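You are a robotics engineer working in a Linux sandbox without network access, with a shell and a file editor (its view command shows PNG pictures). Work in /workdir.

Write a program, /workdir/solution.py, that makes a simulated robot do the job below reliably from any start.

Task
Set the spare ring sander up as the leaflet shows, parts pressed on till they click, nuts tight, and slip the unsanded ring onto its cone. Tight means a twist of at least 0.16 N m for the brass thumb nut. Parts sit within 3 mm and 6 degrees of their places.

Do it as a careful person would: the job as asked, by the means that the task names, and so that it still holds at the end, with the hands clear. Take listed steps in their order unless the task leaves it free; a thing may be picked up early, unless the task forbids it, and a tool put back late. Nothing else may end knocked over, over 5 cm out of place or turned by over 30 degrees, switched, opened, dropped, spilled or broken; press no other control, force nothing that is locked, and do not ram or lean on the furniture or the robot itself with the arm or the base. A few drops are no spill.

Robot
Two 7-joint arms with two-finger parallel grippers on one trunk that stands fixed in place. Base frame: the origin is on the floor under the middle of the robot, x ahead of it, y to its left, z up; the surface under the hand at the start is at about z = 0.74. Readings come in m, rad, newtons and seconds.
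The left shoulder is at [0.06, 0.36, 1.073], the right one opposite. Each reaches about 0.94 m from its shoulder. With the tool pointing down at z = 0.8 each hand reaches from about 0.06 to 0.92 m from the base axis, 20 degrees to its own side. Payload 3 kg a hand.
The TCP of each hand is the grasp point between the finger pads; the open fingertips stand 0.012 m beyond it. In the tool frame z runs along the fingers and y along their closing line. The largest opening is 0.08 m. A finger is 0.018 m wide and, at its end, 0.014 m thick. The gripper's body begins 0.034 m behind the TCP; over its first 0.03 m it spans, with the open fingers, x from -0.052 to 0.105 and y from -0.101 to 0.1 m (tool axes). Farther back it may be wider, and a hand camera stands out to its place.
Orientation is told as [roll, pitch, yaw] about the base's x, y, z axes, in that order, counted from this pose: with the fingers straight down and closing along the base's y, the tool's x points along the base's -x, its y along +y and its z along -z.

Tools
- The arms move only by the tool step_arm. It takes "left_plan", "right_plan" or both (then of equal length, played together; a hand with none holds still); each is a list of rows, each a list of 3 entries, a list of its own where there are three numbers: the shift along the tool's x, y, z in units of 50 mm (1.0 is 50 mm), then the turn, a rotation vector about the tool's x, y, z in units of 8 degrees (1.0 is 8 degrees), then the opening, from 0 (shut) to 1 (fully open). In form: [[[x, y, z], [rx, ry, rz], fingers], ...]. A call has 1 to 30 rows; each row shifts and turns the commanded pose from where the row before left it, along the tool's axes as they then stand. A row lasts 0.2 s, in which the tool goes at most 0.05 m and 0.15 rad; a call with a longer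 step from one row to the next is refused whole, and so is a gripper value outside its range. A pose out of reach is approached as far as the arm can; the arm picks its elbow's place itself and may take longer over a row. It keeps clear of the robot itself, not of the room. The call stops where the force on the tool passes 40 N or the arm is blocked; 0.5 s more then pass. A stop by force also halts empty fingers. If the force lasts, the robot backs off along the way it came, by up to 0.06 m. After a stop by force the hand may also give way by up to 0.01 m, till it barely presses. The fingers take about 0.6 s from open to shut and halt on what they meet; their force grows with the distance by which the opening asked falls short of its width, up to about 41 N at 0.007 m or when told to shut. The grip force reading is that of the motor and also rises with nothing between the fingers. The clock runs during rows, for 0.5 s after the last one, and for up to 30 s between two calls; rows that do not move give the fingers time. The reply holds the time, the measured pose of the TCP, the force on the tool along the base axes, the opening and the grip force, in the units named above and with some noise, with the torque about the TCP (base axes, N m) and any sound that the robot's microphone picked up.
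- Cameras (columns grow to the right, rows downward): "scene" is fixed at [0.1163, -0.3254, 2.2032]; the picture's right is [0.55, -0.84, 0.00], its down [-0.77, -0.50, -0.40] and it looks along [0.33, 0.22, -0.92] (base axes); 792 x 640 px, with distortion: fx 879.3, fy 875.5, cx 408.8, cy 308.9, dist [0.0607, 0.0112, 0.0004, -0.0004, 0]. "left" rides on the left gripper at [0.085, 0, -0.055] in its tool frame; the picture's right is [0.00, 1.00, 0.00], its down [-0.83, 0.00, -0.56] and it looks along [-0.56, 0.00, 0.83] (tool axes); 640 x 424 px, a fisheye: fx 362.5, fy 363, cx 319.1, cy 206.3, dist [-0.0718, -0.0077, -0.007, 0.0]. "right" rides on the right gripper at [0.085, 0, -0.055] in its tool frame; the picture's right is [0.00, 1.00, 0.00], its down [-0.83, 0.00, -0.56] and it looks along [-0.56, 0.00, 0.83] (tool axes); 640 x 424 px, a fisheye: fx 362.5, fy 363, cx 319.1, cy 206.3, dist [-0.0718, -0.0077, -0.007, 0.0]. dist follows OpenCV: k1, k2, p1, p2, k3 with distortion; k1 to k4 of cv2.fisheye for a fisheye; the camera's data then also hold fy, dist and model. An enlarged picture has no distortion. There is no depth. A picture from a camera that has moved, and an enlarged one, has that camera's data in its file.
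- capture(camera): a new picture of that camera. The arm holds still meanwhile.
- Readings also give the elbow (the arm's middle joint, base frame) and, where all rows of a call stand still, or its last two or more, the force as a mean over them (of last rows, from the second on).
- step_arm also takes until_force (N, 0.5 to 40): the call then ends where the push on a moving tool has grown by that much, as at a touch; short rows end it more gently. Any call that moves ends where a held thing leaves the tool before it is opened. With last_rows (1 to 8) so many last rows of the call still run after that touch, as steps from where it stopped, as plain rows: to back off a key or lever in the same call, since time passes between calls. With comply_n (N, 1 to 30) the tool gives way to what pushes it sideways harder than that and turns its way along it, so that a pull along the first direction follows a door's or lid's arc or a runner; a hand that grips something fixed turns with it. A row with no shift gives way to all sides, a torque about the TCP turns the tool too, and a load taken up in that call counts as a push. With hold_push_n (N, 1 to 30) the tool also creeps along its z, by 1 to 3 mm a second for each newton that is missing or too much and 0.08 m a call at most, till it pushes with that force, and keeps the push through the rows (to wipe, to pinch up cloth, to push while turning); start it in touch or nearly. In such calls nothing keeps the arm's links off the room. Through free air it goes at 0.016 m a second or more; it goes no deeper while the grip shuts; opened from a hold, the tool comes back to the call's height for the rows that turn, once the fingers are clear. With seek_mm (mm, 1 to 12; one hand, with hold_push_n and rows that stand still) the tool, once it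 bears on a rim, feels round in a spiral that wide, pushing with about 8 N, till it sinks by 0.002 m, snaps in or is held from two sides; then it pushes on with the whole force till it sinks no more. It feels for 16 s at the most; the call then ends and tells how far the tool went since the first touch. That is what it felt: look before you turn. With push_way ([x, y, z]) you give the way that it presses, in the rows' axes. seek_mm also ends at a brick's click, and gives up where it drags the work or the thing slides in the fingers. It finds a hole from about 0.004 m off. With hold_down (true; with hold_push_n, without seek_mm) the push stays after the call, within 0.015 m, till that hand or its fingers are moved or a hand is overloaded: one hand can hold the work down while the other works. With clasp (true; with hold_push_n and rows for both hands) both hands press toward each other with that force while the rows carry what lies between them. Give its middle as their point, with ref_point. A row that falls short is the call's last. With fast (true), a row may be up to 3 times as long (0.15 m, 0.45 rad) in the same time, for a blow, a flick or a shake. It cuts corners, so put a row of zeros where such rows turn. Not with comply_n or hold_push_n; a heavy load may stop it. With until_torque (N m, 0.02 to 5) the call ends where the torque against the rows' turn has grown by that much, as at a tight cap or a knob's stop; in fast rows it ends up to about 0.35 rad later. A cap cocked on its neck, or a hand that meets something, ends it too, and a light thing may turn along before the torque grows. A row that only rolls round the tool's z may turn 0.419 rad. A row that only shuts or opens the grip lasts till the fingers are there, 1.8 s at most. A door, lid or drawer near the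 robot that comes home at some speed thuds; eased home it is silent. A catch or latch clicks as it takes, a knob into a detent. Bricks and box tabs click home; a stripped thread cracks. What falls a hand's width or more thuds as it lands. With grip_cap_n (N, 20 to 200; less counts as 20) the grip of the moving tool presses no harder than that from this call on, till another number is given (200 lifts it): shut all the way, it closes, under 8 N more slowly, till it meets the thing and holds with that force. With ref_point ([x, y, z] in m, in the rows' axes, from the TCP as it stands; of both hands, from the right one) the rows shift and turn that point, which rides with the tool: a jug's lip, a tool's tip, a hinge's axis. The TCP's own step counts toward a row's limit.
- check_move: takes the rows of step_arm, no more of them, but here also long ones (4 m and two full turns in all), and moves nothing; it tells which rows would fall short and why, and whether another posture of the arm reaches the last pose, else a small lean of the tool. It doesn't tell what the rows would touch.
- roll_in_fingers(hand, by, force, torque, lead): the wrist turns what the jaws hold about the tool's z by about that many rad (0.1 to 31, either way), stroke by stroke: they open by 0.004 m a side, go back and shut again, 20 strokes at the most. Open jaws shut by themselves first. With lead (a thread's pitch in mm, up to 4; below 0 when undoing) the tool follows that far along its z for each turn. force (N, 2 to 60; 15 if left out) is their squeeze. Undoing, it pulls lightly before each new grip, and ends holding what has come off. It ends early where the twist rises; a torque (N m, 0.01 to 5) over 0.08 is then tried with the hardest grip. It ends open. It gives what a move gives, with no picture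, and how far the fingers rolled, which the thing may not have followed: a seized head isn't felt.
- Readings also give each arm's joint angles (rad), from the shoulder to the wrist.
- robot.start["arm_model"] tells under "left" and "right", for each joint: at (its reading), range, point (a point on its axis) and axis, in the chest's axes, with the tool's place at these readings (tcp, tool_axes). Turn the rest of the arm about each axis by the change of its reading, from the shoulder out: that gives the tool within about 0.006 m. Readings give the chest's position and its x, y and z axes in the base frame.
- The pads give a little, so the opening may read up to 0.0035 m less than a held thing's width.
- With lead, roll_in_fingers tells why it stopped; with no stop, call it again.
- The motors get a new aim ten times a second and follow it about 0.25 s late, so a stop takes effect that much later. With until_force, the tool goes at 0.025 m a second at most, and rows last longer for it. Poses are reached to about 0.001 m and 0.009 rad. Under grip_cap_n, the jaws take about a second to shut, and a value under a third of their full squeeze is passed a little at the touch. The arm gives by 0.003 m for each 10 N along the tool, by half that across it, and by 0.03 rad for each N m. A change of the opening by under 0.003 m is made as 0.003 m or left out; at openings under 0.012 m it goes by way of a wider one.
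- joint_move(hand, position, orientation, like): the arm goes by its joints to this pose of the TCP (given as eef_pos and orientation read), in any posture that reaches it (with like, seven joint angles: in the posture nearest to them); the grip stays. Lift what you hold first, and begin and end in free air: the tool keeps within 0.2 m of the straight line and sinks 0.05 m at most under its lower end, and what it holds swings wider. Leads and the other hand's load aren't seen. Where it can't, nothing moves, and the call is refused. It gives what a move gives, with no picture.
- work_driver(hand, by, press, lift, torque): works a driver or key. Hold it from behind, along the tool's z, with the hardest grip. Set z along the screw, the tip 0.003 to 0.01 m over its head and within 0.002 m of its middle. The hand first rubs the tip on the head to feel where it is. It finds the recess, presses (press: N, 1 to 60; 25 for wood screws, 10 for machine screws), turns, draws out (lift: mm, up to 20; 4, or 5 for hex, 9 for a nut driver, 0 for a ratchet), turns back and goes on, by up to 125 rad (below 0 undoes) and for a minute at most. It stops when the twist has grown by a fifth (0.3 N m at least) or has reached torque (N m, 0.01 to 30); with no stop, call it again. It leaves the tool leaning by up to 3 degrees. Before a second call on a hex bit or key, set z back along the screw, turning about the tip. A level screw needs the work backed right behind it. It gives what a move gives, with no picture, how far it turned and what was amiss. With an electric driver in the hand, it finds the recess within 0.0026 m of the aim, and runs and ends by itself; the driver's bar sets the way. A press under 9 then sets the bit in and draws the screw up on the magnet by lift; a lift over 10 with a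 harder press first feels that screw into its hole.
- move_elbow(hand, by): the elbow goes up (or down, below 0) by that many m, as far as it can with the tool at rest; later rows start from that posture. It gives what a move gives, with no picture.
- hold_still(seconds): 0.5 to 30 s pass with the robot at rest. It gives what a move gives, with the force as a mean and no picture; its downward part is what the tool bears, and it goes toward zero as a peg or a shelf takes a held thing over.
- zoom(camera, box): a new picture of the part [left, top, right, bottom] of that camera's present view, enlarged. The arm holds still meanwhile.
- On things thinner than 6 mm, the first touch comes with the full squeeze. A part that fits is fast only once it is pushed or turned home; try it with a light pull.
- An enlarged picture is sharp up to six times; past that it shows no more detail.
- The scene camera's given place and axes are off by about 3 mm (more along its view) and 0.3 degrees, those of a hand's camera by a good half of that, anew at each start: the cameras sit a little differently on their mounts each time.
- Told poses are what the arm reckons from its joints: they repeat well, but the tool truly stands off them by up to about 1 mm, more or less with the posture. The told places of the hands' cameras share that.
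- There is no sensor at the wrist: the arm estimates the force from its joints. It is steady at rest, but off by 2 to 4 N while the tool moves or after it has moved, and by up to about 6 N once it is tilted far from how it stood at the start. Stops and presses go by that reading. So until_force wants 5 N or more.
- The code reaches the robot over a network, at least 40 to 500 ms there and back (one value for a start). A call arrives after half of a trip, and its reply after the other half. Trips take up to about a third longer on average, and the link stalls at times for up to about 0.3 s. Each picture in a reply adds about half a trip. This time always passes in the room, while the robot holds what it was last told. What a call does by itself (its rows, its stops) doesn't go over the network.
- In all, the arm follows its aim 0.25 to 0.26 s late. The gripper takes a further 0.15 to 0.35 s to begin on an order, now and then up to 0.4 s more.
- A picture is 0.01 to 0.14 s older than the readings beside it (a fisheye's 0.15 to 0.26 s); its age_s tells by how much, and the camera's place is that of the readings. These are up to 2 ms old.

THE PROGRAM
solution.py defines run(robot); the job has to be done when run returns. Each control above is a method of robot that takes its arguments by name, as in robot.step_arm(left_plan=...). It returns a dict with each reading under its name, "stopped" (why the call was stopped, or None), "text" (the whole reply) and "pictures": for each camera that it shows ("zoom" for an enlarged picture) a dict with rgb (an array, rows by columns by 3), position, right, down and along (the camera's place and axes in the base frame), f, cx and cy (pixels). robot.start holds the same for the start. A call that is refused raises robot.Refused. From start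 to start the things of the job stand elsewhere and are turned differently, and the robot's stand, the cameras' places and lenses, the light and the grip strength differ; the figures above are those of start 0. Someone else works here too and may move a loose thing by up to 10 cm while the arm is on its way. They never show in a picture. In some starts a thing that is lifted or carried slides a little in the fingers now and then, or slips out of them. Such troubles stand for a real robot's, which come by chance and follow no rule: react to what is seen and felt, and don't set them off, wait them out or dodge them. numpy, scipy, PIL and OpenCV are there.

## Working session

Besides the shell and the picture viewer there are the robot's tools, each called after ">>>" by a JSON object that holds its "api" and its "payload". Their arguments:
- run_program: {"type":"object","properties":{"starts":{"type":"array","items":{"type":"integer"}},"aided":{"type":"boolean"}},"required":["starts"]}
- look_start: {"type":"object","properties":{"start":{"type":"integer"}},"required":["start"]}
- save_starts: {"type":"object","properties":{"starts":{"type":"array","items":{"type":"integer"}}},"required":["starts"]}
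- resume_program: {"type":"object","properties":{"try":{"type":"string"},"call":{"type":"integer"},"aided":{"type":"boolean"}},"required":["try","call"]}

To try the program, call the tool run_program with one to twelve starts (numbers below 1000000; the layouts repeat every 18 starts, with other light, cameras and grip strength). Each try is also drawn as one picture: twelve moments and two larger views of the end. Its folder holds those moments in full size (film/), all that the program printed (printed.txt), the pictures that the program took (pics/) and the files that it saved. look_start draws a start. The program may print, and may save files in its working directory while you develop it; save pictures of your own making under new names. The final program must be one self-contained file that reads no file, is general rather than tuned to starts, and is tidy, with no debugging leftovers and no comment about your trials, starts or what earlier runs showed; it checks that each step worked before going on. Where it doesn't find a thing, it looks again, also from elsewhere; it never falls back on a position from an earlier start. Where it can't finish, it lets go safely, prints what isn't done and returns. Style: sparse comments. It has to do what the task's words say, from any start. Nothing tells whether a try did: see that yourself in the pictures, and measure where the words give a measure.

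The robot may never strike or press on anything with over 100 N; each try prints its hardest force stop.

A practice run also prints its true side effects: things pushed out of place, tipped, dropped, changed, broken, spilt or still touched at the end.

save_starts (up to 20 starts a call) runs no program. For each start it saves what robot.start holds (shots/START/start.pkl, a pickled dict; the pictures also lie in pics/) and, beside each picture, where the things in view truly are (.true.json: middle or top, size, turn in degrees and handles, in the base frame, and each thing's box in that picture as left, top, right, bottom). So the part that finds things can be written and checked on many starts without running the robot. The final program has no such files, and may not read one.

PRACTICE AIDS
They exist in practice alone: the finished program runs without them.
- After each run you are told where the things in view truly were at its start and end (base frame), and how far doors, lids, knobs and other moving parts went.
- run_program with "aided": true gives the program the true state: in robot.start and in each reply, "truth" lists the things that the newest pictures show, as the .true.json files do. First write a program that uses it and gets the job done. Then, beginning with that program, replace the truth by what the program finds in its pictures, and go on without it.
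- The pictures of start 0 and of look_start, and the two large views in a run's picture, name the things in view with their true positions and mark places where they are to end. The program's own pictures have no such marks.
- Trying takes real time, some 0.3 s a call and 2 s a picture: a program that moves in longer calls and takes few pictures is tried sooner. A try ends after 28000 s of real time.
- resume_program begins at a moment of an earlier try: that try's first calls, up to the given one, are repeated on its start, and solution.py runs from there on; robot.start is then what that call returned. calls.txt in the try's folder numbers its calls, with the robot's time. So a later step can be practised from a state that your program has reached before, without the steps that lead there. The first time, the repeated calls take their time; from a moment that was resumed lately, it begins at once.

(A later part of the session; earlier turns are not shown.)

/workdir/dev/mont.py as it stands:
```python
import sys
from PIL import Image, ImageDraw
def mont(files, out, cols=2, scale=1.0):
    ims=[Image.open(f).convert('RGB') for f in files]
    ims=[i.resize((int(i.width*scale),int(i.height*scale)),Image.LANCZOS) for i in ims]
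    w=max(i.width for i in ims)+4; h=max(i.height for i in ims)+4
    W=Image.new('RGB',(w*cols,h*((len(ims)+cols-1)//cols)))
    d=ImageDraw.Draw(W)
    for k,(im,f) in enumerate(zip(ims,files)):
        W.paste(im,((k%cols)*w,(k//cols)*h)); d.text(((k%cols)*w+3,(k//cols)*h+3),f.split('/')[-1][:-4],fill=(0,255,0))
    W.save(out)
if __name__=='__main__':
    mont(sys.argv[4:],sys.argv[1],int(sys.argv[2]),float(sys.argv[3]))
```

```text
hard felt wheel back t 104.8 rel [-0. -1. -1.] 90 op 0.0462 None []
hard felt wheel down t 106.2 rel [-0. -1. -1.] 90 op 0.0462 None []
steel flange shut t 114.9 rel [ 0.  0. -2.] 90 op 0.0328 None []
steel flange up t 116.3 rel [-1. -0. -3.] 90 op 0.0328 None []
steel flange carried t 118.4 rel [-0. -1. -2.] 90 op 0.0328 None []
steel flange back t 120.5 rel [-0.  0. -2.] 90 op 0.0328 None []
steel flange down t 122.7 rel [-0.  0. -2.] 91 op 0.0328 None []
black locking collar shut t 133.2 rel [ 0.  0. -7.] 90 op 0.0246 None []
black locking collar up t 134.6 rel [-0.  0. -7.] 90 op 0.0246 None []
black locking collar carried t 136.9 rel [ 0. -0. -7.] 90 op 0.0246 None []
black locking collar back t 139.3 rel [ 0. -0. -7.] 90 op 0.0246 None []
black locking collar down t 140.7 rel [-1. -0. -7.] 90 op 0.0246 None []
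W 469.6531174182892

start 21: the program ran to its end; ended at 159 s after 98 calls; force stops 0; side effects: none; picture: runs/010_start21/film.png
truly, at the start (base frame, m): blue dust pan middle [0.747, -0.48, 0.758], turned -98.0 degrees; unsanded ring middle [0.612, -0.43, 0.759], turned 90.0 degrees; steel flange middle [0.612, 0.07, 0.765], turned -90.0 degrees; emery drum middle [0.612, 0.255, 0.774], turned -90.0 degrees; hard felt wheel middle [0.612, 0.13, 0.772], turned -90.0 degrees; steel flange middle [0.612, 0.195, 0.765], turned -90.0 degrees; capacitor cover middle [0.638, 0.372, 0.761], turned 38.0 degrees; steel taper middle [0.612, -0.127, 0.76], turned -118.0 degrees; sandpaper cone middle [0.612, -0.28, 0.761], turned 90.0 degrees; brass clamp ring middle [0.612, -0.375, 0.762], turned -180.0 degrees; black locking collar middle [0.612, 0.005, 0.761], turned 0.0 degrees; black capacitor middle [0.695, 0.138, 0.753], turned -176.0 degrees; brass thumb nut middle [0.917, 0.167, 0.748], turned 8.0 degrees; brass thumb nut middle [0.485, 0.186, 0.748], turned 68.0 degrees
truly, at the end (base frame, m): blue dust pan middle [0.747, -0.48, 0.758], turned -98.0 degrees; unsanded ring middle [0.612, -0.43, 0.759], turned 90.0 degrees; steel flange middle [0.612, 0.052, 0.757], turned -94.0 degrees; emery drum middle [0.619, 0.296, 0.759], turned 70.0 degrees; hard felt wheel middle [0.611, 0.13, 0.772], turned 0.0 degrees; steel flange middle [0.612, 0.196, 0.765], turned -90.0 degrees; capacitor cover middle [0.637, 0.373, 0.761], turned 37.0 degrees; steel taper middle [0.612, -0.127, 0.76], turned -118.0 degrees; sandpaper cone middle [0.612, -0.28, 0.761], turned 90.0 degrees; brass clamp ring middle [0.612, -0.375, 0.762], turned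 -180.0 degrees; black locking collar middle [0.612, 0.012, 0.762], turned 63.0 degrees; black capacitor middle [0.695, 0.138, 0.753], turned -176.0 degrees; brass thumb nut middle [0.917, 0.167, 0.748], turned 8.0 degrees; brass thumb nut middle [0.485, 0.186, 0.748], turned 68.0 degrees; largest turquoise ring middle [0.662, 0.498, 0.746], turned -66.0 degrees; large plain band middle [0.602, 0.524, 0.745], turned -50.0 degrees
t 0.0 start [('steel flange', [0.612, 0.195, 0.765], -90.0, 90), ('brass thumb nut', [0.485, 0.186, 0.748], 68.0, 0)]
L open 0.0801
L open 0.0241
L open 0.0
R open 0.0801
R open 0.024
R open 0.0
[ 0.787 -0.05   0.   ] W 139.718359708786
steel flange shut t 76.7 rel [ 0. -1. -4.] 90 op 0.0328 None []
steel flange up t 78.0 rel [-0. -1. -4.] 90 op 0.0328 None []
steel flange carried t 79.8 rel [-0. -1. -4.] 90 op 0.0328 None []
steel flange back t 81.9 rel [-1. -0. -3.] 90 op 0.0328 None []
steel flange down t 83.5 rel [ 0. -1. -4.] 90 op 0.0328 None []
emery drum shut t 92.5 rel [-1. -0. -2.] 90 op 0.0524 None []
emery drum up t 94.1 rel [-0.  0. -2.] 90 op 0.0524 None []
emery drum carried t 96.1 rel [ 0. -0. -1.] 91 op 0.0524 None []
emery drum back t 98.0 rel [ 0.  0. -1.] 90 op 0.0524 None []
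emery drum down t 99.5 rel [ 0. -1. -1.] 91 op 0.0524 None []
t None over hard felt wheel [('emery drum', [0.619, 0.296, 0.759], 70.0, 169)]
hard felt wheel shut t 109.4 rel [-0. -1. -1.] 90 op 0.0464 None []
hard felt wheel up t 110.9 rel [-0. -0. -1.] 90 op 0.0464 None []
hard felt wheel carried t 112.9 rel [ 0. -1. -2.] 90 op 0.0464 None []
hard felt wheel back t 114.9 rel [-0.  0. -2.] 90 op 0.0464 None []
hard felt wheel down t 116.4 rel [ 0.  0. -1.] 90 op 0.0464 None []
steel flange shut t 125.6 rel [-1. -1. -2.] 90 op 0.0328 None []
steel flange up t 127.2 rel [-0. -0. -3.] 90 op 0.0328 None []
steel flange carried t 129.4 rel [-0.  2. -3.] 90 op 0.0328 None []
steel flange back t 131.6 rel [ 0.  3. -3.] 90 op 0.0328 None []
steel flange down t 133.1 rel [-1.  2. -1.] 89 op 0.033 None []
t None over black locking collar [('steel flange', [0.612, 0.052, 0.757], -94.0, 15)]
black locking collar shut t 143.2 rel [-1. -0. -6.] 90 op 0.0248 None []
black locking collar up t 144.8 rel [-0.  0. -7.] 90 op 0.0248 None []
black locking collar carried t 147.1 rel [-1.  1. -7.] 90 op 0.0248 None []
black locking collar back t 149.5 rel [-0. -0. -7.] 90 op 0.0248 None []
black locking collar down t 151.0 rel [ 0.  0. -6.] 91 op 0.0248 None []
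t None end [('black locking collar', [0.612, 0.012, 0.762], 63.0, 139)]
W 494.10858130455017

start 22: the program ran to its end; ended at 125 s after 98 calls; force stops 0; side effects: none; picture: runs/010_start22/film.png
truly, at the start (base frame, m): blue dust pan middle [0.757, -0.391, 0.758], turned -5.0 degrees; unsanded ring middle [0.612, -0.43, 0.759], turned 90.0 degrees; steel flange middle [0.612, 0.07, 0.765], turned -90.0 degrees; emery drum middle [0.612, 0.255, 0.774], turned -90.0 degrees; hard felt wheel middle [0.612, 0.13, 0.772], turned -90.0 degrees; steel flange middle [0.612, 0.195, 0.765], turned -90.0 degrees; capacitor cover middle [0.811, 0.309, 0.761], turned -33.0 degrees; steel taper middle [0.612, -0.127, 0.76], turned -118.0 degrees; sandpaper cone middle [0.612, -0.28, 0.761], turned 90.0 degrees; brass clamp ring middle [0.612, -0.375, 0.762], turned -180.0 degrees; black locking collar middle [0.612, 0.005, 0.761], turned 0.0 degrees; black capacitor middle [0.6, 0.387, 0.753], turned 138.0 degrees; brass thumb nut middle [0.907, 0.151, 0.748], turned 106.0 degrees; brass thumb nut middle [0.767, 0.174, 0.748], turned 157.0 degrees
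truly, at the end (base frame, m): blue dust pan middle [0.757, -0.391, 0.758], turned -5.0 degrees; unsanded ring middle [0.612, -0.43, 0.759], turned 90.0 degrees; steel flange middle [0.611, 0.069, 0.765], turned -179.0 degrees; emery drum middle [0.612, 0.254, 0.775], turned -180.0 degrees; hard felt wheel middle [0.612, 0.156, 0.759], turned 92.0 degrees; steel flange middle [0.612, 0.195, 0.765], turned 90.0 degrees; capacitor cover middle [0.811, 0.309, 0.761], turned -33.0 degrees; steel taper middle [0.612, -0.127, 0.76], turned -118.0 degrees; sandpaper cone middle [0.612, -0.28, 0.761], turned 90.0 degrees; brass clamp ring middle [0.612, -0.375, 0.762], turned -180.0 degrees; black locking collar middle [0.612, 0.004, 0.761], turned 180.0 degrees; black capacitor middle [0.6, 0.387, 0.753], turned 138.0 degrees; brass thumb nut middle [0.907, 0.151, 0.748], turned 106.0 degrees; brass thumb nut middle [0.767, 0.174, 0.748], turned 157.0 degrees; largest turquoise ring middle [0.662, 0.498, 0.746], turned -66.0 degrees; large plain band middle [0.602, 0.524, 0.745], turned -50.0 degrees
t 0.0 start [('steel flange', [0.612, 0.195, 0.765], -90.0, 90), ('brass thumb nut', [0.767, 0.174, 0.748], 157.0, 0)]
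L open 0.0799
L open 0.0239
L open 0.0
R open 0.0799
R open 0.0238
R open 0.0
[ 0.787 -0.05   0.   ] W 114.81667399406433
steel flange shut t 56.6 rel [-0.  0. -4.] 90 op 0.0329 None []
steel flange up t 57.9 rel [ 0.  1. -4.] 90 op 0.0329 None []
steel flange carried t 59.3 rel [-0.  0. -4.] 90 op 0.0329 None []
steel flange back t 61.0 rel [ 0.  1. -4.] 90 op 0.0329 None []
steel flange down t 62.3 rel [-1.  1. -4.] 90 op 0.0329 None []
emery drum shut t 69.6 rel [-1. -1. -2.] 90 op 0.0524 None []
emery drum up t 70.9 rel [ 0. -0. -2.] 90 op 0.0524 None []
emery drum carried t 72.5 rel [-0. -1. -2.] 90 op 0.0524 None []
emery drum back t 74.3 rel [-1. -1. -2.] 90 op 0.0524 None []
emery drum down t 75.6 rel [ 0. -1. -2.] 90 op 0.0524 None []
hard felt wheel shut t 83.0 rel [-0. -1. -1.] 90 op 0.0464 None []
hard felt wheel up t 84.3 rel [-1. -1. -1.] 90 op 0.0464 None []
hard felt wheel carried t 86.0 rel [-0. -1. -1.] 90 op 0.0464 None []
hard felt wheel back t 87.7 rel [ 0. -1. -1.] 90 op 0.0464 None []
hard felt wheel down t 89.0 rel [-1. -1.  0.] 91 op 0.0466 None []
t None over steel flange [('hard felt wheel', [0.612, 0.156, 0.759], 92.0, 171)]
steel flange shut t 98.0 rel [-0.  0. -3.] 90 op 0.0329 None []
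steel flange up t 99.2 rel [ 0.  1. -3.] 90 op 0.0329 None []
steel flange carried t 101.1 rel [-0.  1. -4.] 90 op 0.0329 None []
steel flange back t 103.0 rel [-1.  1. -4.] 90 op 0.0329 None []
steel flange down t 104.2 rel [-1.  1. -3.] 90 op 0.0329 None []
black locking collar shut t 111.8 rel [ 0. -0. -6.] 90 op 0.0248 None []
black locking collar up t 113.0 rel [ 0. -0. -7.] 90 op 0.0248 None []
black locking collar carried t 115.1 rel [-0. -1. -7.] 90 op 0.0248 None []
black locking collar back t 117.2 rel [-0. -0. -6.] 90 op 0.0248 None []
black locking collar down t 118.5 rel [-0. -1. -6.] 90 op 0.0248 None []
W 412.77693700790405

start 23: the program ran to its end; ended at 169 s after 104 calls; force stops 0; side effects: none; picture: runs/010_start23/film.png
truly, at the start (base frame, m): blue dust pan middle [0.625, -0.517, 0.758], turned -54.0 degrees; unsanded ring middle [0.562, -0.38, 0.759], turned 90.0 degrees; steel flange middle [0.562, 0.12, 0.765], turned -90.0 degrees; emery drum middle [0.562, 0.305, 0.774], turned -90.0 degrees; hard felt wheel middle [0.562, 0.18, 0.772], turned -90.0 degrees; steel flange middle [0.562, 0.245, 0.765], turned -90.0 degrees; capacitor cover middle [0.79, 0.275, 0.761], turned 60.0 degrees; steel taper middle [0.562, -0.077, 0.76], turned -118.0 degrees; sandpaper cone middle [0.562, -0.23, 0.761], turned 90.0 degrees; brass clamp ring middle [0.562, -0.325, 0.762], turned -180.0 degrees; black locking collar middle [0.562, 0.055, 0.761], turned 0.0 degrees; black capacitor middle [0.773, 0.436, 0.753], turned -154.0 degrees; brass thumb nut middle [0.634, 0.275, 0.748], turned 13.0 degrees; brass thumb nut middle [0.693, 0.329, 0.748], turned 163.0 degrees
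truly, at the end (base frame, m): blue dust pan middle [0.625, -0.517, 0.758], turned -54.0 degrees; unsanded ring middle [0.562, -0.38, 0.759], turned 90.0 degrees; steel flange middle [0.563, 0.12, 0.765], turned 180.0 degrees; emery drum middle [0.563, 0.305, 0.775], turned 0.0 degrees; hard felt wheel middle [0.563, 0.18, 0.772], turned 90.0 degrees; steel flange middle [0.562, 0.245, 0.765], turned -180.0 degrees; capacitor cover middle [0.79, 0.275, 0.761], turned 60.0 degrees; steel taper middle [0.562, -0.077, 0.76], turned -118.0 degrees; sandpaper cone middle [0.562, -0.23, 0.761], turned 90.0 degrees; brass clamp ring middle [0.562, -0.325, 0.762], turned -180.0 degrees; black locking collar middle [0.562, 0.079, 0.758], turned 134.0 degrees; black capacitor middle [0.773, 0.436, 0.753], turned -154.0 degrees; brass thumb nut middle [0.634, 0.275, 0.748], turned 13.0 degrees; brass thumb nut middle [0.693, 0.329, 0.748], turned 163.0 degrees; largest turquoise ring middle [0.612, 0.548, 0.746], turned -66.0 degrees; large plain band middle [0.552, 0.574, 0.745], turned -50.0 degrees
t 0.0 start [('steel flange', [0.562, 0.245, 0.765], -90.0, 90), ('brass thumb nut', [0.693, 0.329, 0.748], 163.0, 0)]
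L open 0.08
L open 0.0238
L open 0.0
R open 0.08
R open 0.0245
R open 0.0
[0.737 0.    0.   ] W 147.25793933868408
steel flange shut t 85.1 rel [-0.  0. -2.] 90 op 0.0328 None []
steel flange up t 86.7 rel [-0.  0. -3.] 90 op 0.0328 None []
steel flange carried t 88.4 rel [ 0.  1. -3.] 90 op 0.0328 None []
steel flange back t 90.6 rel [-0. -0. -2.] 90 op 0.0328 None []
steel flange down t 92.2 rel [-0. -0. -3.] 90 op 0.0328 None []
emery drum shut t 101.3 rel [ 1.  0. -2.] 90 op 0.0522 None []
emery drum up t 102.8 rel [-0. -0. -2.] 90 op 0.0522 None []
emery drum carried t 104.8 rel [-0.  0. -2.] 90 op 0.0522 None []
emery drum back t 107.5 rel [ 0.  0. -2.] 90 op 0.0522 None []
emery drum down t 109.0 rel [ 0.  1. -2.] 90 op 0.0522 None []
hard felt wheel shut t 119.0 rel [-0. -0. -2.] 90 op 0.0464 None []
hard felt wheel up t 120.4 rel [ 0. -0. -3.] 90 op 0.0464 None []
hard felt wheel carried t 122.4 rel [-0.  0. -3.] 90 op 0.0464 None []
hard felt wheel back t 124.5 rel [ 0. -0. -3.] 90 op 0.0464 None []
hard felt wheel down t 126.0 rel [ 0. -0. -3.] 90 op 0.0464 None []
steel flange shut t 135.2 rel [-0.  0. -3.] 90 op 0.0327 None []
steel flange up t 136.7 rel [ 1.  0. -3.] 90 op 0.0327 None []
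steel flange carried t 138.9 rel [ 0.  0. -3.] 90 op 0.0327 None []
steel flange back t 141.2 rel [ 1.  0. -4.] 90 op 0.0327 None []
steel flange down t 142.7 rel [ 1. -0. -3.] 90 op 0.0327 None []
black locking collar shut t 153.1 rel [ 0. -0. -7.] 90 op 0.0248 None []
black locking collar up t 154.4 rel [ 0. -0. -7.] 90 op 0.0248 None []
black locking collar carried t 156.8 rel [ 0.  0. -8.] 90 op 0.0248 None []
black locking collar back t 159.1 rel [ 0. -1. -9.] 90 op 0.0245 None []
black locking collar down t 160.6 rel [ 0. -2. -8.] 91 op 0.0246 None []
t None end [('black locking collar', [0.562, 0.079, 0.758], 134.0, 167)]
W 507.7641246318817

start 24: the program ran to its end; ended at 142 s after 98 calls; force stops 3, the hardest at 40 N; side effects: none; picture: runs/010_start24/film.png
truly, at the start (base frame, m): blue dust pan middle [0.764, -0.341, 0.758], turned -103.0 degrees; unsanded ring middle [0.612, -0.33, 0.759], turned 90.0 degrees; steel flange middle [0.612, 0.17, 0.765], turned -90.0 degrees; emery drum middle [0.612, 0.355, 0.774], turned -90.0 degrees; hard felt wheel middle [0.612, 0.23, 0.772], turned -90.0 degrees; steel flange middle [0.612, 0.295, 0.765], turned -90.0 degrees; capacitor cover middle [0.787, 0.268, 0.761], turned -16.0 degrees; steel taper middle [0.612, -0.027, 0.76], turned -118.0 degrees; sandpaper cone middle [0.612, -0.18, 0.761], turned 90.0 degrees; brass clamp ring middle [0.612, -0.275, 0.762], turned -180.0 degrees; black locking collar middle [0.612, 0.105, 0.761], turned 0.0 degrees; black capacitor middle [0.682, 0.209, 0.753], turned -3.0 degrees; brass thumb nut middle [0.498, 0.316, 0.748], turned -90.0 degrees; brass thumb nut middle [0.628, 0.446, 0.748], turned 107.0 degrees
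truly, at the end (base frame, m): blue dust pan middle [0.764, -0.341, 0.758], turned -103.0 degrees; unsanded ring middle [0.612, -0.33, 0.759], turned 90.0 degrees; steel flange middle [0.613, 0.17, 0.765], turned -29.0 degrees; emery drum middle [0.612, 0.326, 0.766], turned -89.0 degrees; hard felt wheel middle [0.612, 0.255, 0.759], turned 92.0 degrees; steel flange middle [0.611, 0.294, 0.765], turned -73.0 degrees; capacitor cover middle [0.787, 0.268, 0.761], turned -16.0 degrees; steel taper middle [0.612, -0.027, 0.76], turned -118.0 degrees; sandpaper cone middle [0.612, -0.18, 0.761], turned 90.0 degrees; brass clamp ring middle [0.612, -0.275, 0.762], turned -180.0 degrees; black locking collar middle [0.613, 0.105, 0.761], turned -180.0 degrees; black capacitor middle [0.682, 0.209, 0.753], turned -3.0 degrees; brass thumb nut middle [0.498, 0.316, 0.748], turned -90.0 degrees; brass thumb nut middle [0.628, 0.446, 0.748], turned 107.0 degrees
None []
emery drum shut t 81.0 rel [-0.  1. -2.] 90 op 0.0524 None []
emery drum up t 82.3 rel [-0.  0. -2.] 90 op 0.0524 None []
emery drum carried t 84.9 rel [-0.  1. -2.] 90 op 0.0524 None []
emery drum back t 87.4 rel [ 0.  1. -2.] 90 op 0.0524 None []
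emery drum down t 88.7 rel [-0.  0. -1.] 89 op 0.0524 None []
t None over hard felt wheel [('emery drum', [0.612, 0.326, 0.766], -89.0, 6)]
hard felt wheel shut t 98.1 rel [-0. -1. -1.] 90 op 0.0464 None []
hard felt wheel up t 99.5 rel [ 1. -1. -2.] 90 op 0.0464 None []
hard felt wheel carried t 102.0 rel [ 0. -1. -2.] 90 op 0.0464 None []
hard felt wheel back t 103.8 rel [ 0. -1. -2.] 90 op 0.0464 None []
STOPPED stopped in row 3 (left hand): the force on the tool passed its limit at 40 N (the readings are from after the stop); the commanded pose is now the measured one
hard felt wheel down t 105.3 rel [ 1. -1. -1.] 90 op 0.0464 stopped in row 3 (left hand): the force on the tool passed its limit at 40 N (the readings are from after the stop); the commanded pose is now the measured one []
t None over steel flange [('hard felt wheel', [0.612, 0.255, 0.759], 92.0, 171)]
STOPPED stopped in row 1 (left hand): the force on the tool passed its limit at 40 N (the readings are from after the stop); the commanded pose is now the measured one
steel flange shut t 112.7 rel [ 0. -0. -3.] 90 op 0.0329 stopped in row 1 (left hand): the force on the tool passed its limit at 40 N (the readings are from after the stop); the commanded pose is now the measured one []
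steel flange up t 114.4 rel [  1.   0. -83.] 90 op 0.0 None []
steel flange carried t 116.4 rel [-156.  -16. -105.] 89 op 0.0 None []
steel flange back t 118.3 rel [  0.   0. -62.] 90 op 0.0 None []
STOPPED stopped in row 3 (left hand): the force on the tool passed its limit at 40 N (the readings are from after the stop); the commanded pose is now the measured one
steel flange down t 119.7 rel [  2.   0. -29.] 90 op 0.0 stopped in row 3 (left hand): the force on the tool passed its limit at 40 N (the readings are from after the stop); the commanded pose is now the measured one []
black locking collar shut t 128.3 rel [ 1.  0. -7.] 90 op 0.0248 None []
black locking collar up t 129.5 rel [-0. -0. -7.] 90 op 0.0248 None []
black locking collar carried t 131.6 rel [-0.  1. -7.] 90 op 0.0248 None []
black locking collar back t 133.8 rel [ 1. -0. -9.] 90 op 0.0246 None []
black locking collar down t 135.2 rel [ 0. -0. -9.] 90 op 0.0246 None []
W 436.445041179657

start 25: the program ran to its end; ended at 119 s after 101 calls; force stops 0; side effects: none; picture: runs/010_start25/film.png
truly, at the start (base frame, m): blue dust pan middle [0.651, -0.475, 0.758], turned -164.0 degrees; unsanded ring middle [0.562, -0.33, 0.759], turned 90.0 degrees; steel flange middle [0.562, 0.17, 0.765], turned -90.0 degrees; emery drum middle [0.562, 0.355, 0.774], turned -90.0 degrees; hard felt wheel middle [0.562, 0.23, 0.772], turned -90.0 degrees; steel flange middle [0.562, 0.295, 0.765], turned -90.0 degrees; capacitor cover middle [0.735, 0.466, 0.761], turned -140.0 degrees; steel taper middle [0.562, -0.027, 0.76], turned -118.0 degrees; sandpaper cone middle [0.562, -0.18, 0.761], turned 90.0 degrees; brass clamp ring middle [0.562, -0.275, 0.762], turned -180.0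 degrees; black locking collar middle [0.562, 0.105, 0.761], turned 0.0 degrees; black capacitor middle [0.823, 0.303, 0.753], turned -154.0 degrees; brass thumb nut middle [0.738, 0.311, 0.748], turned -46.0 degrees; brass thumb nut middle [0.673, 0.182, 0.748], turned -178.0 degrees
truly, at the end (base frame, m): blue dust pan middle [0.651, -0.475, 0.758], turned -164.0 degrees; unsanded ring middle [0.562, -0.33, 0.759], turned 90.0 degrees; steel flange middle [0.563, 0.17, 0.765], turned 180.0 degrees; emery drum middle [0.562, 0.355, 0.774], turned 90.0 degrees; hard felt wheel middle [0.562, 0.23, 0.772], turned 90.0 degrees; steel flange middle [0.564, 0.317, 0.756], turned 90.0 degrees; capacitor cover middle [0.735, 0.466, 0.761], turned -140.0 degrees; steel taper middle [0.562, -0.027, 0.76], turned -118.0 degrees; sandpaper cone middle [0.562, -0.18, 0.761], turned 90.0 degrees; brass clamp ring middle [0.562, -0.275, 0.762], turned -180.0 degrees; black locking collar middle [0.563, 0.104, 0.761], turned -180.0 degrees; black capacitor middle [0.823, 0.303, 0.753], turned -154.0 degrees; brass thumb nut middle [0.738, 0.311, 0.748], turned -46.0 degrees; brass thumb nut middle [0.673, 0.182, 0.748], turned -178.0 degrees
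t 0.0 start [('steel flange', [0.562, 0.295, 0.765], -90.0, 90), ('brass thumb nut', [0.673, 0.182, 0.748], -178.0, 0)]
L open 0.0801
L open 0.0241
L open 0.0
R open 0.0801
R open 0.0241
R open 0.0
[0.737 0.05  0.   ] W 107.1481409072876
steel flange shut t 53.6 rel [ 0. -1. -2.] 90 op 0.0325 None []
steel flange up t 54.8 rel [-0. -1. -3.] 90 op 0.0325 None []
steel flange carried t 56.2 rel [ 0. -1. -3.] 90 op 0.0325 None []
steel flange back t 57.7 rel [-0. -1. -3.] 90 op 0.0325 None []
steel flange down t 58.9 rel [ 0. -1. -2.] 92 op 0.0325 None []
t None over emery drum [('steel flange', [0.564, 0.317, 0.756], 90.0, 168)]
emery drum shut t 65.9 rel [-0. -1. -3.] 90 op 0.0522 None []
emery drum up t 66.8 rel [ 1. -1. -3.] 89 op 0.0522 None []
emery drum carried t 69.2 rel [-0. -1. -3.] 90 op 0.0522 None []
emery drum back t 71.5 rel [ 0. -1. -2.] 90 op 0.0522 None []
emery drum down t 72.7 rel [-0. -1. -2.] 90 op 0.0522 None []
hard felt wheel shut t 79.7 rel [ 0.  0. -0.] 90 op 0.0462 None []
hard felt wheel up t 80.9 rel [-0. -0. -1.] 90 op 0.0462 None []
hard felt wheel carried t 83.2 rel [-0.  0. -1.] 90 op 0.0462 None []
hard felt wheel back t 84.8 rel [-0.  1. -1.] 90 op 0.0462 None []
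hard felt wheel down t 86.1 rel [-0.  0. -1.] 90 op 0.0462 None []
steel flange shut t 92.9 rel [ 1.  0. -3.] 90 op 0.0325 None []
steel flange up t 94.6 rel [ 0.  0. -3.] 90 op 0.0325 None []
steel flange carried t 96.4 rel [-0.  0. -3.] 90 op 0.0325 None []
steel flange back t 98.3 rel [-0.  0. -4.] 90 op 0.0325 None []
steel flange down t 99.5 rel [ 0.  0. -4.] 90 op 0.0325 None []
black locking collar shut t 106.7 rel [-0. -0. -7.] 90 op 0.0248 None []
black locking collar up t 107.8 rel [ 0. -1. -7.] 90 op 0.0248 None []
black locking collar carried t 109.8 rel [-1. -0. -7.] 90 op 0.0248 None []
black locking collar back t 111.8 rel [ 0. -1. -7.] 91 op 0.0248 None []
black locking collar down t 113.0 rel [ 0. -1. -7.] 90 op 0.0248 None []
W 405.39623284339905

start 26: the program ran to its end; ended at 131 s after 98 calls; force stops 0; side effects: none; picture: runs/010_start26/film.png
truly, at the start (base frame, m): blue dust pan middle [0.744, -0.419, 0.758], turned 24.0 degrees; unsanded ring middle [0.612, -0.33, 0.759], turned 90.0 degrees; steel flange middle [0.612, 0.17, 0.765], turned -90.0 degrees; emery drum middle [0.612, 0.355, 0.774], turned -90.0 degrees; hard felt wheel middle [0.612, 0.23, 0.772], turned -90.0 degrees; steel flange middle [0.612, 0.295, 0.765], turned -90.0 degrees; capacitor cover middle [0.812, 0.277, 0.761], turned 141.0 degrees; steel taper middle [0.612, -0.027, 0.76], turned -118.0 degrees; sandpaper cone middle [0.612, -0.18, 0.761], turned 90.0 degrees; brass clamp ring middle [0.612, -0.275, 0.762], turned -180.0 degrees; black locking collar middle [0.612, 0.105, 0.761], turned 0.0 degrees; black capacitor middle [0.866, 0.172, 0.753], turned 148.0 degrees; brass thumb nut middle [0.827, 0.389, 0.748], turned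 10.0 degrees; brass thumb nut middle [0.501, 0.282, 0.748], turned 45.0 degrees; leaflet middle [0.993, -0.215, 0.873], turned -88.0 degrees
truly, at the end (base frame, m): blue dust pan middle [0.744, -0.419, 0.758], turned 24.0 degrees; unsanded ring middle [0.612, -0.33, 0.759], turned 90.0 degrees; steel flange middle [0.612, 0.171, 0.765], turned 0.0 degrees; emery drum middle [0.612, 0.355, 0.775], turned 0.0 degrees; hard felt wheel middle [0.611, 0.231, 0.772], turned -90.0 degrees; steel flange middle [0.612, 0.317, 0.757], turned 89.0 degrees; capacitor cover middle [0.812, 0.277, 0.761], turned 141.0 degrees; steel taper middle [0.612, -0.027, 0.76], turned -118.0 degrees; sandpaper cone middle [0.612, -0.18, 0.761], turned 90.0 degrees; brass clamp ring middle [0.612, -0.275, 0.762], turned -180.0 degrees; black locking collar middle [0.612, 0.105, 0.761], turned 180.0 degrees; black capacitor middle [0.866, 0.172, 0.753], turned 148.0 degrees; brass thumb nut middle [0.827, 0.389, 0.748], turned 10.0 degrees; brass thumb nut middle [0.501, 0.282, 0.748], turned 45.0 degrees
t 0.0 start [('steel flange', [0.612, 0.295, 0.765], -90.0, 90), ('brass thumb nut', [0.501, 0.282, 0.748], 45.0, 0)]
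L open 0.0799
L open 0.0241
L open 0.0
R open 0.0799
R open 0.0239
R open 0.0
[0.787 0.05  0.   ] W 122.35235023498535
steel flange shut t 61.1 rel [-0. -1. -3.] 90 op 0.0328 None []
steel flange up t 62.5 rel [-0. -0. -4.] 90 op 0.0328 None []
steel flange carried t 64.2 rel [ 0. -0. -4.] 90 op 0.0328 None []
steel flange back t 65.9 rel [-0. -0. -3.] 90 op 0.0328 None []
steel flange down t 67.2 rel [-1. -1. -2.] 91 op 0.0328 None []
t None over emery drum [('steel flange', [0.612, 0.317, 0.757], 89.0, 168)]
emery drum shut t 75.5 rel [ 0. -0. -3.] 90 op 0.0524 None []
emery drum up t 76.6 rel [-1. -0. -2.] 90 op 0.0524 None []
emery drum carried t 78.5 rel [ 0. -1. -2.] 90 op 0.0524 None []
emery drum back t 80.2 rel [-0. -0. -2.] 90 op 0.0524 None []
emery drum down t 81.5 rel [ 0.  0. -2.] 90 op 0.0524 None []
hard felt wheel shut t 89.5 rel [-1.  1. -0.] 90 op 0.0464 None []
hard felt wheel up t 90.8 rel [-1.  1. -0.] 90 op 0.0464 None []
hard felt wheel carried t 92.5 rel [-0.  1. -1.] 90 op 0.0464 None []
hard felt wheel back t 94.3 rel [-0.  1. -1.] 90 op 0.0464 None []
hard felt wheel down t 95.6 rel [-1.  1. -1.] 90 op 0.0464 None []
steel flange shut t 102.6 rel [ 0. -0. -3.] 90 op 0.0328 None []
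steel flange up t 103.9 rel [-1. -0. -3.] 90 op 0.0328 None []
steel flange carried t 105.8 rel [-0.  0. -3.] 90 op 0.0328 None []
steel flange back t 107.8 rel [-1.  0. -3.] 90 op 0.0328 None []
steel flange down t 109.2 rel [ 0.  1. -3.] 90 op 0.0328 None []
black locking collar shut t 116.8 rel [ 0.  1. -6.] 90 op 0.0248 None []
black locking collar up t 118.2 rel [-1.  1. -7.] 90 op 0.0248 None []
black locking collar carried t 120.2 rel [ 0.  0. -7.] 90 op 0.0248 None []
black locking collar back t 123.1 rel [-1.  1. -7.] 90 op 0.0248 None []
black locking collar down t 125.2 rel [-0.  0. -6.] 90 op 0.0248 None []
W 419.67789936065674

start 27: the program ran to its end; ended at 122 s after 101 calls; force stops 2, the hardest at 40 N; side effects: none; picture: runs/010_start27/film.png
truly, at the start (base frame, m): blue dust pan middle [0.654, -0.452, 0.758], turned -165.0 degrees; unsanded ring middle [0.562, -0.33, 0.759], turned 90.0 degrees; steel flange middle [0.562, 0.17, 0.765], turned -90.0 degrees; emery drum middle [0.562, 0.355, 0.774], turned -90.0 degrees; hard felt wheel middle [0.562, 0.23, 0.772], turned -90.0 degrees; steel flange middle [0.562, 0.295, 0.765], turned -90.0 degrees; capacitor cover middle [0.797, 0.465, 0.761], turned -71.0 degrees; steel taper middle [0.562, -0.027, 0.76], turned -118.0 degrees; sandpaper cone middle [0.562, -0.18, 0.761], turned 90.0 degrees; brass clamp ring middle [0.562, -0.275, 0.762], turned -180.0 degrees; black locking collar middle [0.562, 0.105, 0.761], turned 0.0 degrees; black capacitor middle [0.632, 0.499, 0.753], turned -162.0 degrees; brass thumb nut middle [0.389, 0.194, 0.748], turned -108.0 degrees
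truly, at the end (base frame, m): blue dust pan middle [0.654, -0.452, 0.758], turned -165.0 degrees; unsanded ring middle [0.562, -0.33, 0.759], turned 90.0 degrees; steel flange middle [0.563, 0.188, 0.757], turned 98.0 degrees; emery drum middle [0.555, 0.409, 0.756], turned 97.0 degrees; hard felt wheel middle [0.562, 0.255, 0.759], turned 111.0 degrees; steel flange middle [0.561, 0.295, 0.765], turned -180.0 degrees; capacitor cover middle [0.797, 0.465, 0.761], turned -71.0 degrees; steel taper middle [0.562, -0.027, 0.76], turned -118.0 degrees; sandpaper cone middle [0.562, -0.18, 0.761], turned 90.0 degrees; brass clamp ring middle [0.562, -0.275, 0.762], turned -180.0 degrees; black locking collar middle [0.563, 0.105, 0.761], turned -180.0 degrees; black capacitor middle [0.632, 0.499, 0.753], turned -162.0 degrees; brass thumb nut middle [0.389, 0.194, 0.748], turned -108.0 degrees
lange up t 59.8 rel [ 0.  0. -3.] 90 op 0.0326 None []
steel flange carried t 61.3 rel [ 1.  1. -3.] 90 op 0.0326 None []
steel flange back t 62.9 rel [ 1.  1. -4.] 90 op 0.0326 None []
steel flange down t 64.0 rel [ 1.  1. -3.] 90 op 0.0326 None []
emery drum shut t 70.8 rel [-0.  0. -1.] 90 op 0.0521 None []
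emery drum up t 71.9 rel [ 1.  0. -1.] 90 op 0.0521 None []
emery drum carried t 73.5 rel [ 0.  1. -1.] 90 op 0.0521 None []
emery drum back t 75.1 rel [-0.  0. -1.] 90 op 0.0521 None []
STOPPED stopped in row 3 (left hand): the force on the tool passed its limit at 40 N (the readings are from after the stop); the commanded pose is now the measured one
emery drum down t 76.5 rel [ 0. -0. -0.] 91 op 0.0523 stopped in row 3 (left hand): the force on the tool passed its limit at 40 N (the readings are from after the stop); the commanded pose is now the measured one []
t None over hard felt wheel [('emery drum', [0.555, 0.409, 0.756], 97.0, 166)]
hard felt wheel shut t 83.5 rel [-0. -1. -1.] 90 op 0.0464 None []
hard felt wheel up t 84.7 rel [ 0. -0. -3.] 90 op 0.0464 None []
hard felt wheel carried t 87.0 rel [ 0. -1. -2.] 90 op 0.0464 None []
hard felt wheel back t 88.5 rel [ 1. -1. -2.] 90 op 0.0464 None []
STOPPED stopped in row 3 (left hand): the force on the tool passed its limit at 40 N (the readings are from after the stop); the commanded pose is now the measured one
hard felt wheel down t 90.0 rel [ 0. -0. -1.] 90 op 0.0463 stopped in row 3 (left hand): the force on the tool passed its limit at 40 N (the readings are from after the stop); the commanded pose is now the measured one []
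t None over steel flange [('hard felt wheel', [0.562, 0.255, 0.759], 111.0, 170)]
steel flange shut t 96.9 rel [-0. -1. -2.] 90 op 0.0328 None []
steel flange up t 98.0 rel [-0. -0. -2.] 90 op 0.0328 None []
steel flange carried t 99.8 rel [ 1. -1. -2.] 90 op 0.0328 None []
steel flange back t 101.6 rel [ 0. -1. -3.] 90 op 0.0328 None []
steel flange down t 102.8 rel [ 0. -0. -1.] 91 op 0.0328 None []
t None over black locking collar [('steel flange', [0.563, 0.188, 0.757], 98.0, 165)]
black locking collar shut t 110.3 rel [ 1.  0. -7.] 90 op 0.0247 None []
black locking collar up t 111.2 rel [-0.  1. -8.] 90 op 0.0247 None []
black locking collar carried t 113.2 rel [ 0.  0. -8.] 90 op 0.0247 None []
black locking collar back t 115.2 rel [-0.  0. -8.] 90 op 0.0247 None []
black locking collar down t 116.3 rel [ 0.  1. -7.] 90 op 0.0247 None []
W 415.56937193870544

start 28: the program ran to its end; ended at 129 s after 95 calls; force stops 4, the hardest at 40 N; side effects: none; picture: runs/010_start28/film.png
truly, at the start (base frame, m): blue dust pan middle [0.598, -0.497, 0.758], turned 173.0 degrees; unsanded ring middle [0.612, -0.38, 0.759], turned 90.0 degrees; steel flange middle [0.612, 0.12, 0.765], turned -90.0 degrees; emery drum middle [0.612, 0.305, 0.774], turned -90.0 degrees; hard felt wheel middle [0.612, 0.18, 0.772], turned -90.0 degrees; steel flange middle [0.612, 0.245, 0.765], turned -90.0 degrees; capacitor cover middle [0.795, 0.392, 0.761], turned -139.0 degrees; steel taper middle [0.612, -0.077, 0.76], turned -118.0 degrees; sandpaper cone middle [0.612, -0.23, 0.761], turned 90.0 degrees; brass clamp ring middle [0.612, -0.325, 0.762], turned -180.0 degrees; black locking collar middle [0.612, 0.055, 0.761], turned 0.0 degrees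; black capacitor middle [0.873, 0.072, 0.753], turned 166.0 degrees; brass thumb nut middle [0.815, 0.169, 0.748], turned -164.0 degrees; brass thumb nut middle [0.736, -0.096, 0.748], turned 0.0 degrees
truly, at the end (base frame, m): blue dust pan middle [0.598, -0.497, 0.758], turned 173.0 degrees; unsanded ring middle [0.612, -0.38, 0.759], turned 90.0 degrees; steel flange middle [0.613, 0.141, 0.757], turned 91.0 degrees; emery drum middle [0.612, 0.305, 0.774], turned -90.0 degrees; hard felt wheel middle [0.612, 0.206, 0.759], turned 114.0 degrees; steel flange middle [0.612, 0.246, 0.765], turned 180.0 degrees; capacitor cover middle [0.795, 0.392, 0.761], turned -139.0 degrees; steel taper middle [0.612, -0.077, 0.76], turned -118.0 degrees; sandpaper cone middle [0.612, -0.23, 0.761], turned 90.0 degrees; brass clamp ring middle [0.612, -0.325, 0.762], turned -180.0 degrees; black locking collar middle [0.646, 0.031, 0.761], turned -165.0 degrees; brass thumb nut middle [0.736, -0.096, 0.748], turned 0.0 degrees; largest turquoise ring middle [0.662, 0.548, 0.746], turned -66.0 degrees
rum up t 74.7 rel [ 0. -0. -2.] 90 op 0.0523 None []
emery drum carried t 76.4 rel [ 1. -0. -2.] 90 op 0.0523 None []
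emery drum back t 78.2 rel [ 1. -1. -2.] 90 op 0.0523 None []
emery drum down t 79.5 rel [-0. -0. -1.] 90 op 0.0523 None []
hard felt wheel shut t 87.5 rel [-0. -1. -2.] 90 op 0.0466 None []
hard felt wheel up t 88.6 rel [ 0. -1. -2.] 90 op 0.0466 None []
hard felt wheel carried t 90.4 rel [-0. -1. -3.] 90 op 0.0466 None []
hard felt wheel back t 92.0 rel [ 0. -1. -2.] 90 op 0.0466 None []
STOPPED stopped in row 3 (left hand): the force on the tool passed its limit at 40 N (the readings are from after the stop); the commanded pose is now the measured one
hard felt wheel down t 93.6 rel [ 1. -1. -1.] 90 op 0.0464 stopped in row 3 (left hand): the force on the tool passed its limit at 40 N (the readings are from after the stop); the commanded pose is now the measured one []
t None over steel flange [('hard felt wheel', [0.612, 0.206, 0.759], 114.0, 171)]
steel flange shut t 101.2 rel [ 1. -1. -2.] 90 op 0.0328 None []
steel flange up t 102.5 rel [ 0. -1. -3.] 90 op 0.0328 None []
steel flange carried t 104.3 rel [ 0. -1. -3.] 90 op 0.0328 None []
steel flange back t 106.2 rel [-0. -1. -2.] 90 op 0.0328 None []
steel flange down t 107.5 rel [ 0. -1. -3.] 90 op 0.0328 None []
t None over black locking collar [('steel flange', [0.613, 0.141, 0.757], 91.0, 167)]
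black locking collar shut t 116.2 rel [ 0. -1. -7.] 90 op 0.0247 None []
black locking collar up t 117.3 rel [-0. -1. -7.] 90 op 0.0247 None []
black locking collar carried t 119.6 rel [ 0. -1. -7.] 90 op 0.0247 None []
STOPPED stopped in row 7 (left hand): the force on the tool passed its limit at 40 N (the readings are from after the stop); the commanded pose is now the measured one
black locking collar back t 121.8 rel [-0. -1. -7.] 90 op 0.0247 stopped in row 7 (left hand): the force on the tool passed its limit at 40 N (the readings are from after the stop); the commanded pose is now the measured one []
STOPPED stopped in row 3 (left hand): the force on the tool passed its limit at 40 N (the readings are from after the stop); the commanded pose is now the measured one
black locking collar down t 123.0 rel [ 1. -1. -7.] 92 op 0.0247 stopped in row 3 (left hand): the force on the tool passed its limit at 40 N (the readings are from after the stop); the commanded pose is now the measured one []
t None end [('black locking collar', [0.646, 0.031, 0.761], -165.0, 90)]
W 416.3587718009949

start 29: the program ran to its end; ended at 136 s after 98 calls; force stops 2, the hardest at 52 N; side effects: none; picture: runs/010_start29/film.png
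truly, at the start (base frame, m): blue dust pan middle [0.661, -0.421, 0.758], turned 71.0 degrees; unsanded ring middle [0.612, -0.28, 0.759], turned 90.0 degrees; steel flange middle [0.612, 0.22, 0.765], turned -90.0 degrees; emery drum middle [0.612, 0.405, 0.774], turned -90.0 degrees; hard felt wheel middle [0.612, 0.28, 0.772], turned -90.0 degrees; steel flange middle [0.612, 0.345, 0.765], turned -90.0 degrees; capacitor cover middle [0.849, 0.43, 0.761], turned 175.0 degrees; steel taper middle [0.612, 0.023, 0.76], turned -118.0 degrees; sandpaper cone middle [0.612, -0.13, 0.761], turned 90.0 degrees; brass clamp ring middle [0.612, -0.225, 0.762], turned -180.0 degrees; black locking collar middle [0.612, 0.155, 0.761], turned 0.0 degrees; black capacitor middle [0.812, 0.233, 0.753], turned -109.0 degrees; brass thumb nut middle [0.461, 0.263, 0.748], turned -90.0 degrees; brass thumb nut middle [0.731, 0.322, 0.748], turned 125.0 degrees
truly, at the end (base frame, m): blue dust pan middle [0.661, -0.421, 0.758], turned 71.0 degrees; unsanded ring middle [0.612, -0.28, 0.759], turned 90.0 degrees; steel flange middle [0.612, 0.22, 0.765], turned 0.0 degrees; emery drum middle [0.617, 0.455, 0.757], turned 89.0 degrees; hard felt wheel middle [0.612, 0.303, 0.764], turned 91.0 degrees; steel flange middle [0.613, 0.327, 0.757], turned -100.0 degrees; capacitor cover middle [0.849, 0.43, 0.761], turned 175.0 degrees; steel taper middle [0.612, 0.023, 0.76], turned -118.0 degrees; sandpaper cone middle [0.612, -0.13, 0.761], turned 90.0 degrees; brass clamp ring middle [0.612, -0.225, 0.762], turned -180.0 degrees; black locking collar middle [0.791, 0.396, 0.753], turned -116.0 degrees; black capacitor middle [0.812, 0.233, 0.753], turned -109.0 degrees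; brass thumb nut middle [0.461, 0.263, 0.748], turned -90.0 degrees; brass thumb nut middle [0.731, 0.322, 0.748], turned 125.0 degrees
ge carried t 67.8 rel [ 1.  1. -3.] 90 op 0.0328 None []
steel flange back t 69.5 rel [ 0.  1. -3.] 90 op 0.0328 None []
steel flange down t 70.8 rel [ 0.  0. -1.] 88 op 0.0328 None []
t None over emery drum [('steel flange', [0.613, 0.327, 0.757], -100.0, 14)]
emery drum shut t 79.5 rel [-0. -0. -1.] 90 op 0.0521 None []
emery drum up t 80.8 rel [ 0. -0. -1.] 90 op 0.0521 None []
emery drum carried t 82.5 rel [-0. -1. -2.] 90 op 0.0521 None []
emery drum back t 84.3 rel [-1. -0. -1.] 90 op 0.0521 None []
emery drum down t 85.6 rel [ 1.  0. -1.] 91 op 0.0524 None []
t None over hard felt wheel [('emery drum', [0.617, 0.455, 0.757], 89.0, 164)]
hard felt wheel shut t 93.9 rel [ 0. -1. -1.] 90 op 0.0462 None []
hard felt wheel up t 95.2 rel [-0. -1. -1.] 90 op 0.0462 None []
hard felt wheel carried t 96.9 rel [ 1. -1. -2.] 90 op 0.0462 None []
hard felt wheel back t 98.6 rel [-0. -1. -1.] 90 op 0.0462 None []
hard felt wheel down t 99.9 rel [-1. -1. -1.] 90 op 0.0462 None []
t None over steel flange [('hard felt wheel', [0.612, 0.303, 0.764], 91.0, 168)]
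steel flange shut t 108.3 rel [ 0. -0. -2.] 90 op 0.0328 None []
steel flange up t 109.6 rel [ 0. -0. -3.] 90 op 0.0328 None []
steel flange carried t 111.5 rel [-0. -1. -2.] 90 op 0.0328 None []
steel flange back t 113.5 rel [-0. -1. -3.] 90 op 0.0328 None []
steel flange down t 114.8 rel [-0. -1. -2.] 90 op 0.0328 None []
black locking collar shut t 122.3 rel [-0. -0. -7.] 90 op 0.0246 None []
black locking collar up t 123.6 rel [ 0.  0. -8.] 90 op 0.0246 None []
black locking collar carried t 125.7 rel [ 0.  0. -7.] 90 op 0.0246 None []
STOPPED stopped in row 7 (left hand): the force on the tool passed its limit at 40 N (the readings are from after the stop); the commanded pose is now the measured one
black locking collar back t 127.9 rel [-0. -1. -8.] 90 op 0.0246 stopped in row 7 (left hand): the force on the tool passed its limit at 40 N (the readings are from after the stop); the commanded pose is now the measured one []
STOPPED stopped in row 3 (left hand): the force on the tool passed its limit at 52 N (the readings are from after the stop); the commanded pose is now the measured one
black locking collar down t 129.4 rel [ 0. -1. -8.] 91 op 0.0246 stopped in row 3 (left hand): the force on the tool passed its limit at 52 N (the readings are from after the stop); the commanded pose is now the measured one []
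t None end [('black locking collar', [0.791, 0.396, 0.753], -116.0, 90)]
W 439.5443651676178
```

```bash
cd /workdir
ls runs/010_start18/pics | grep png | tr '\n' ' '; python dev/mont.py /tmp/m.png 3 0.8 $(ls runs/010_start18/pics/*zoom.png | head -4) runs/009_start5/pics/010_zoom.png runs/009_start5/pics/026_zoom.png
```

```text
000_left.png 000_right.png 000_scene.png 005_left.png 008_left.png 012_zoom.png 013_zoom.png 016_zoom.png 020_zoom.png 025_right.png 028_right.png 032_zoom.png 033_zoom.png 036_zoom.png 040_zoom.png 042_scene.png 045_left.png 052_left.png 057_left.png 061_left.png 073_left.png 085_left.png 097_left.png 110_left.png 122_left.png 
```

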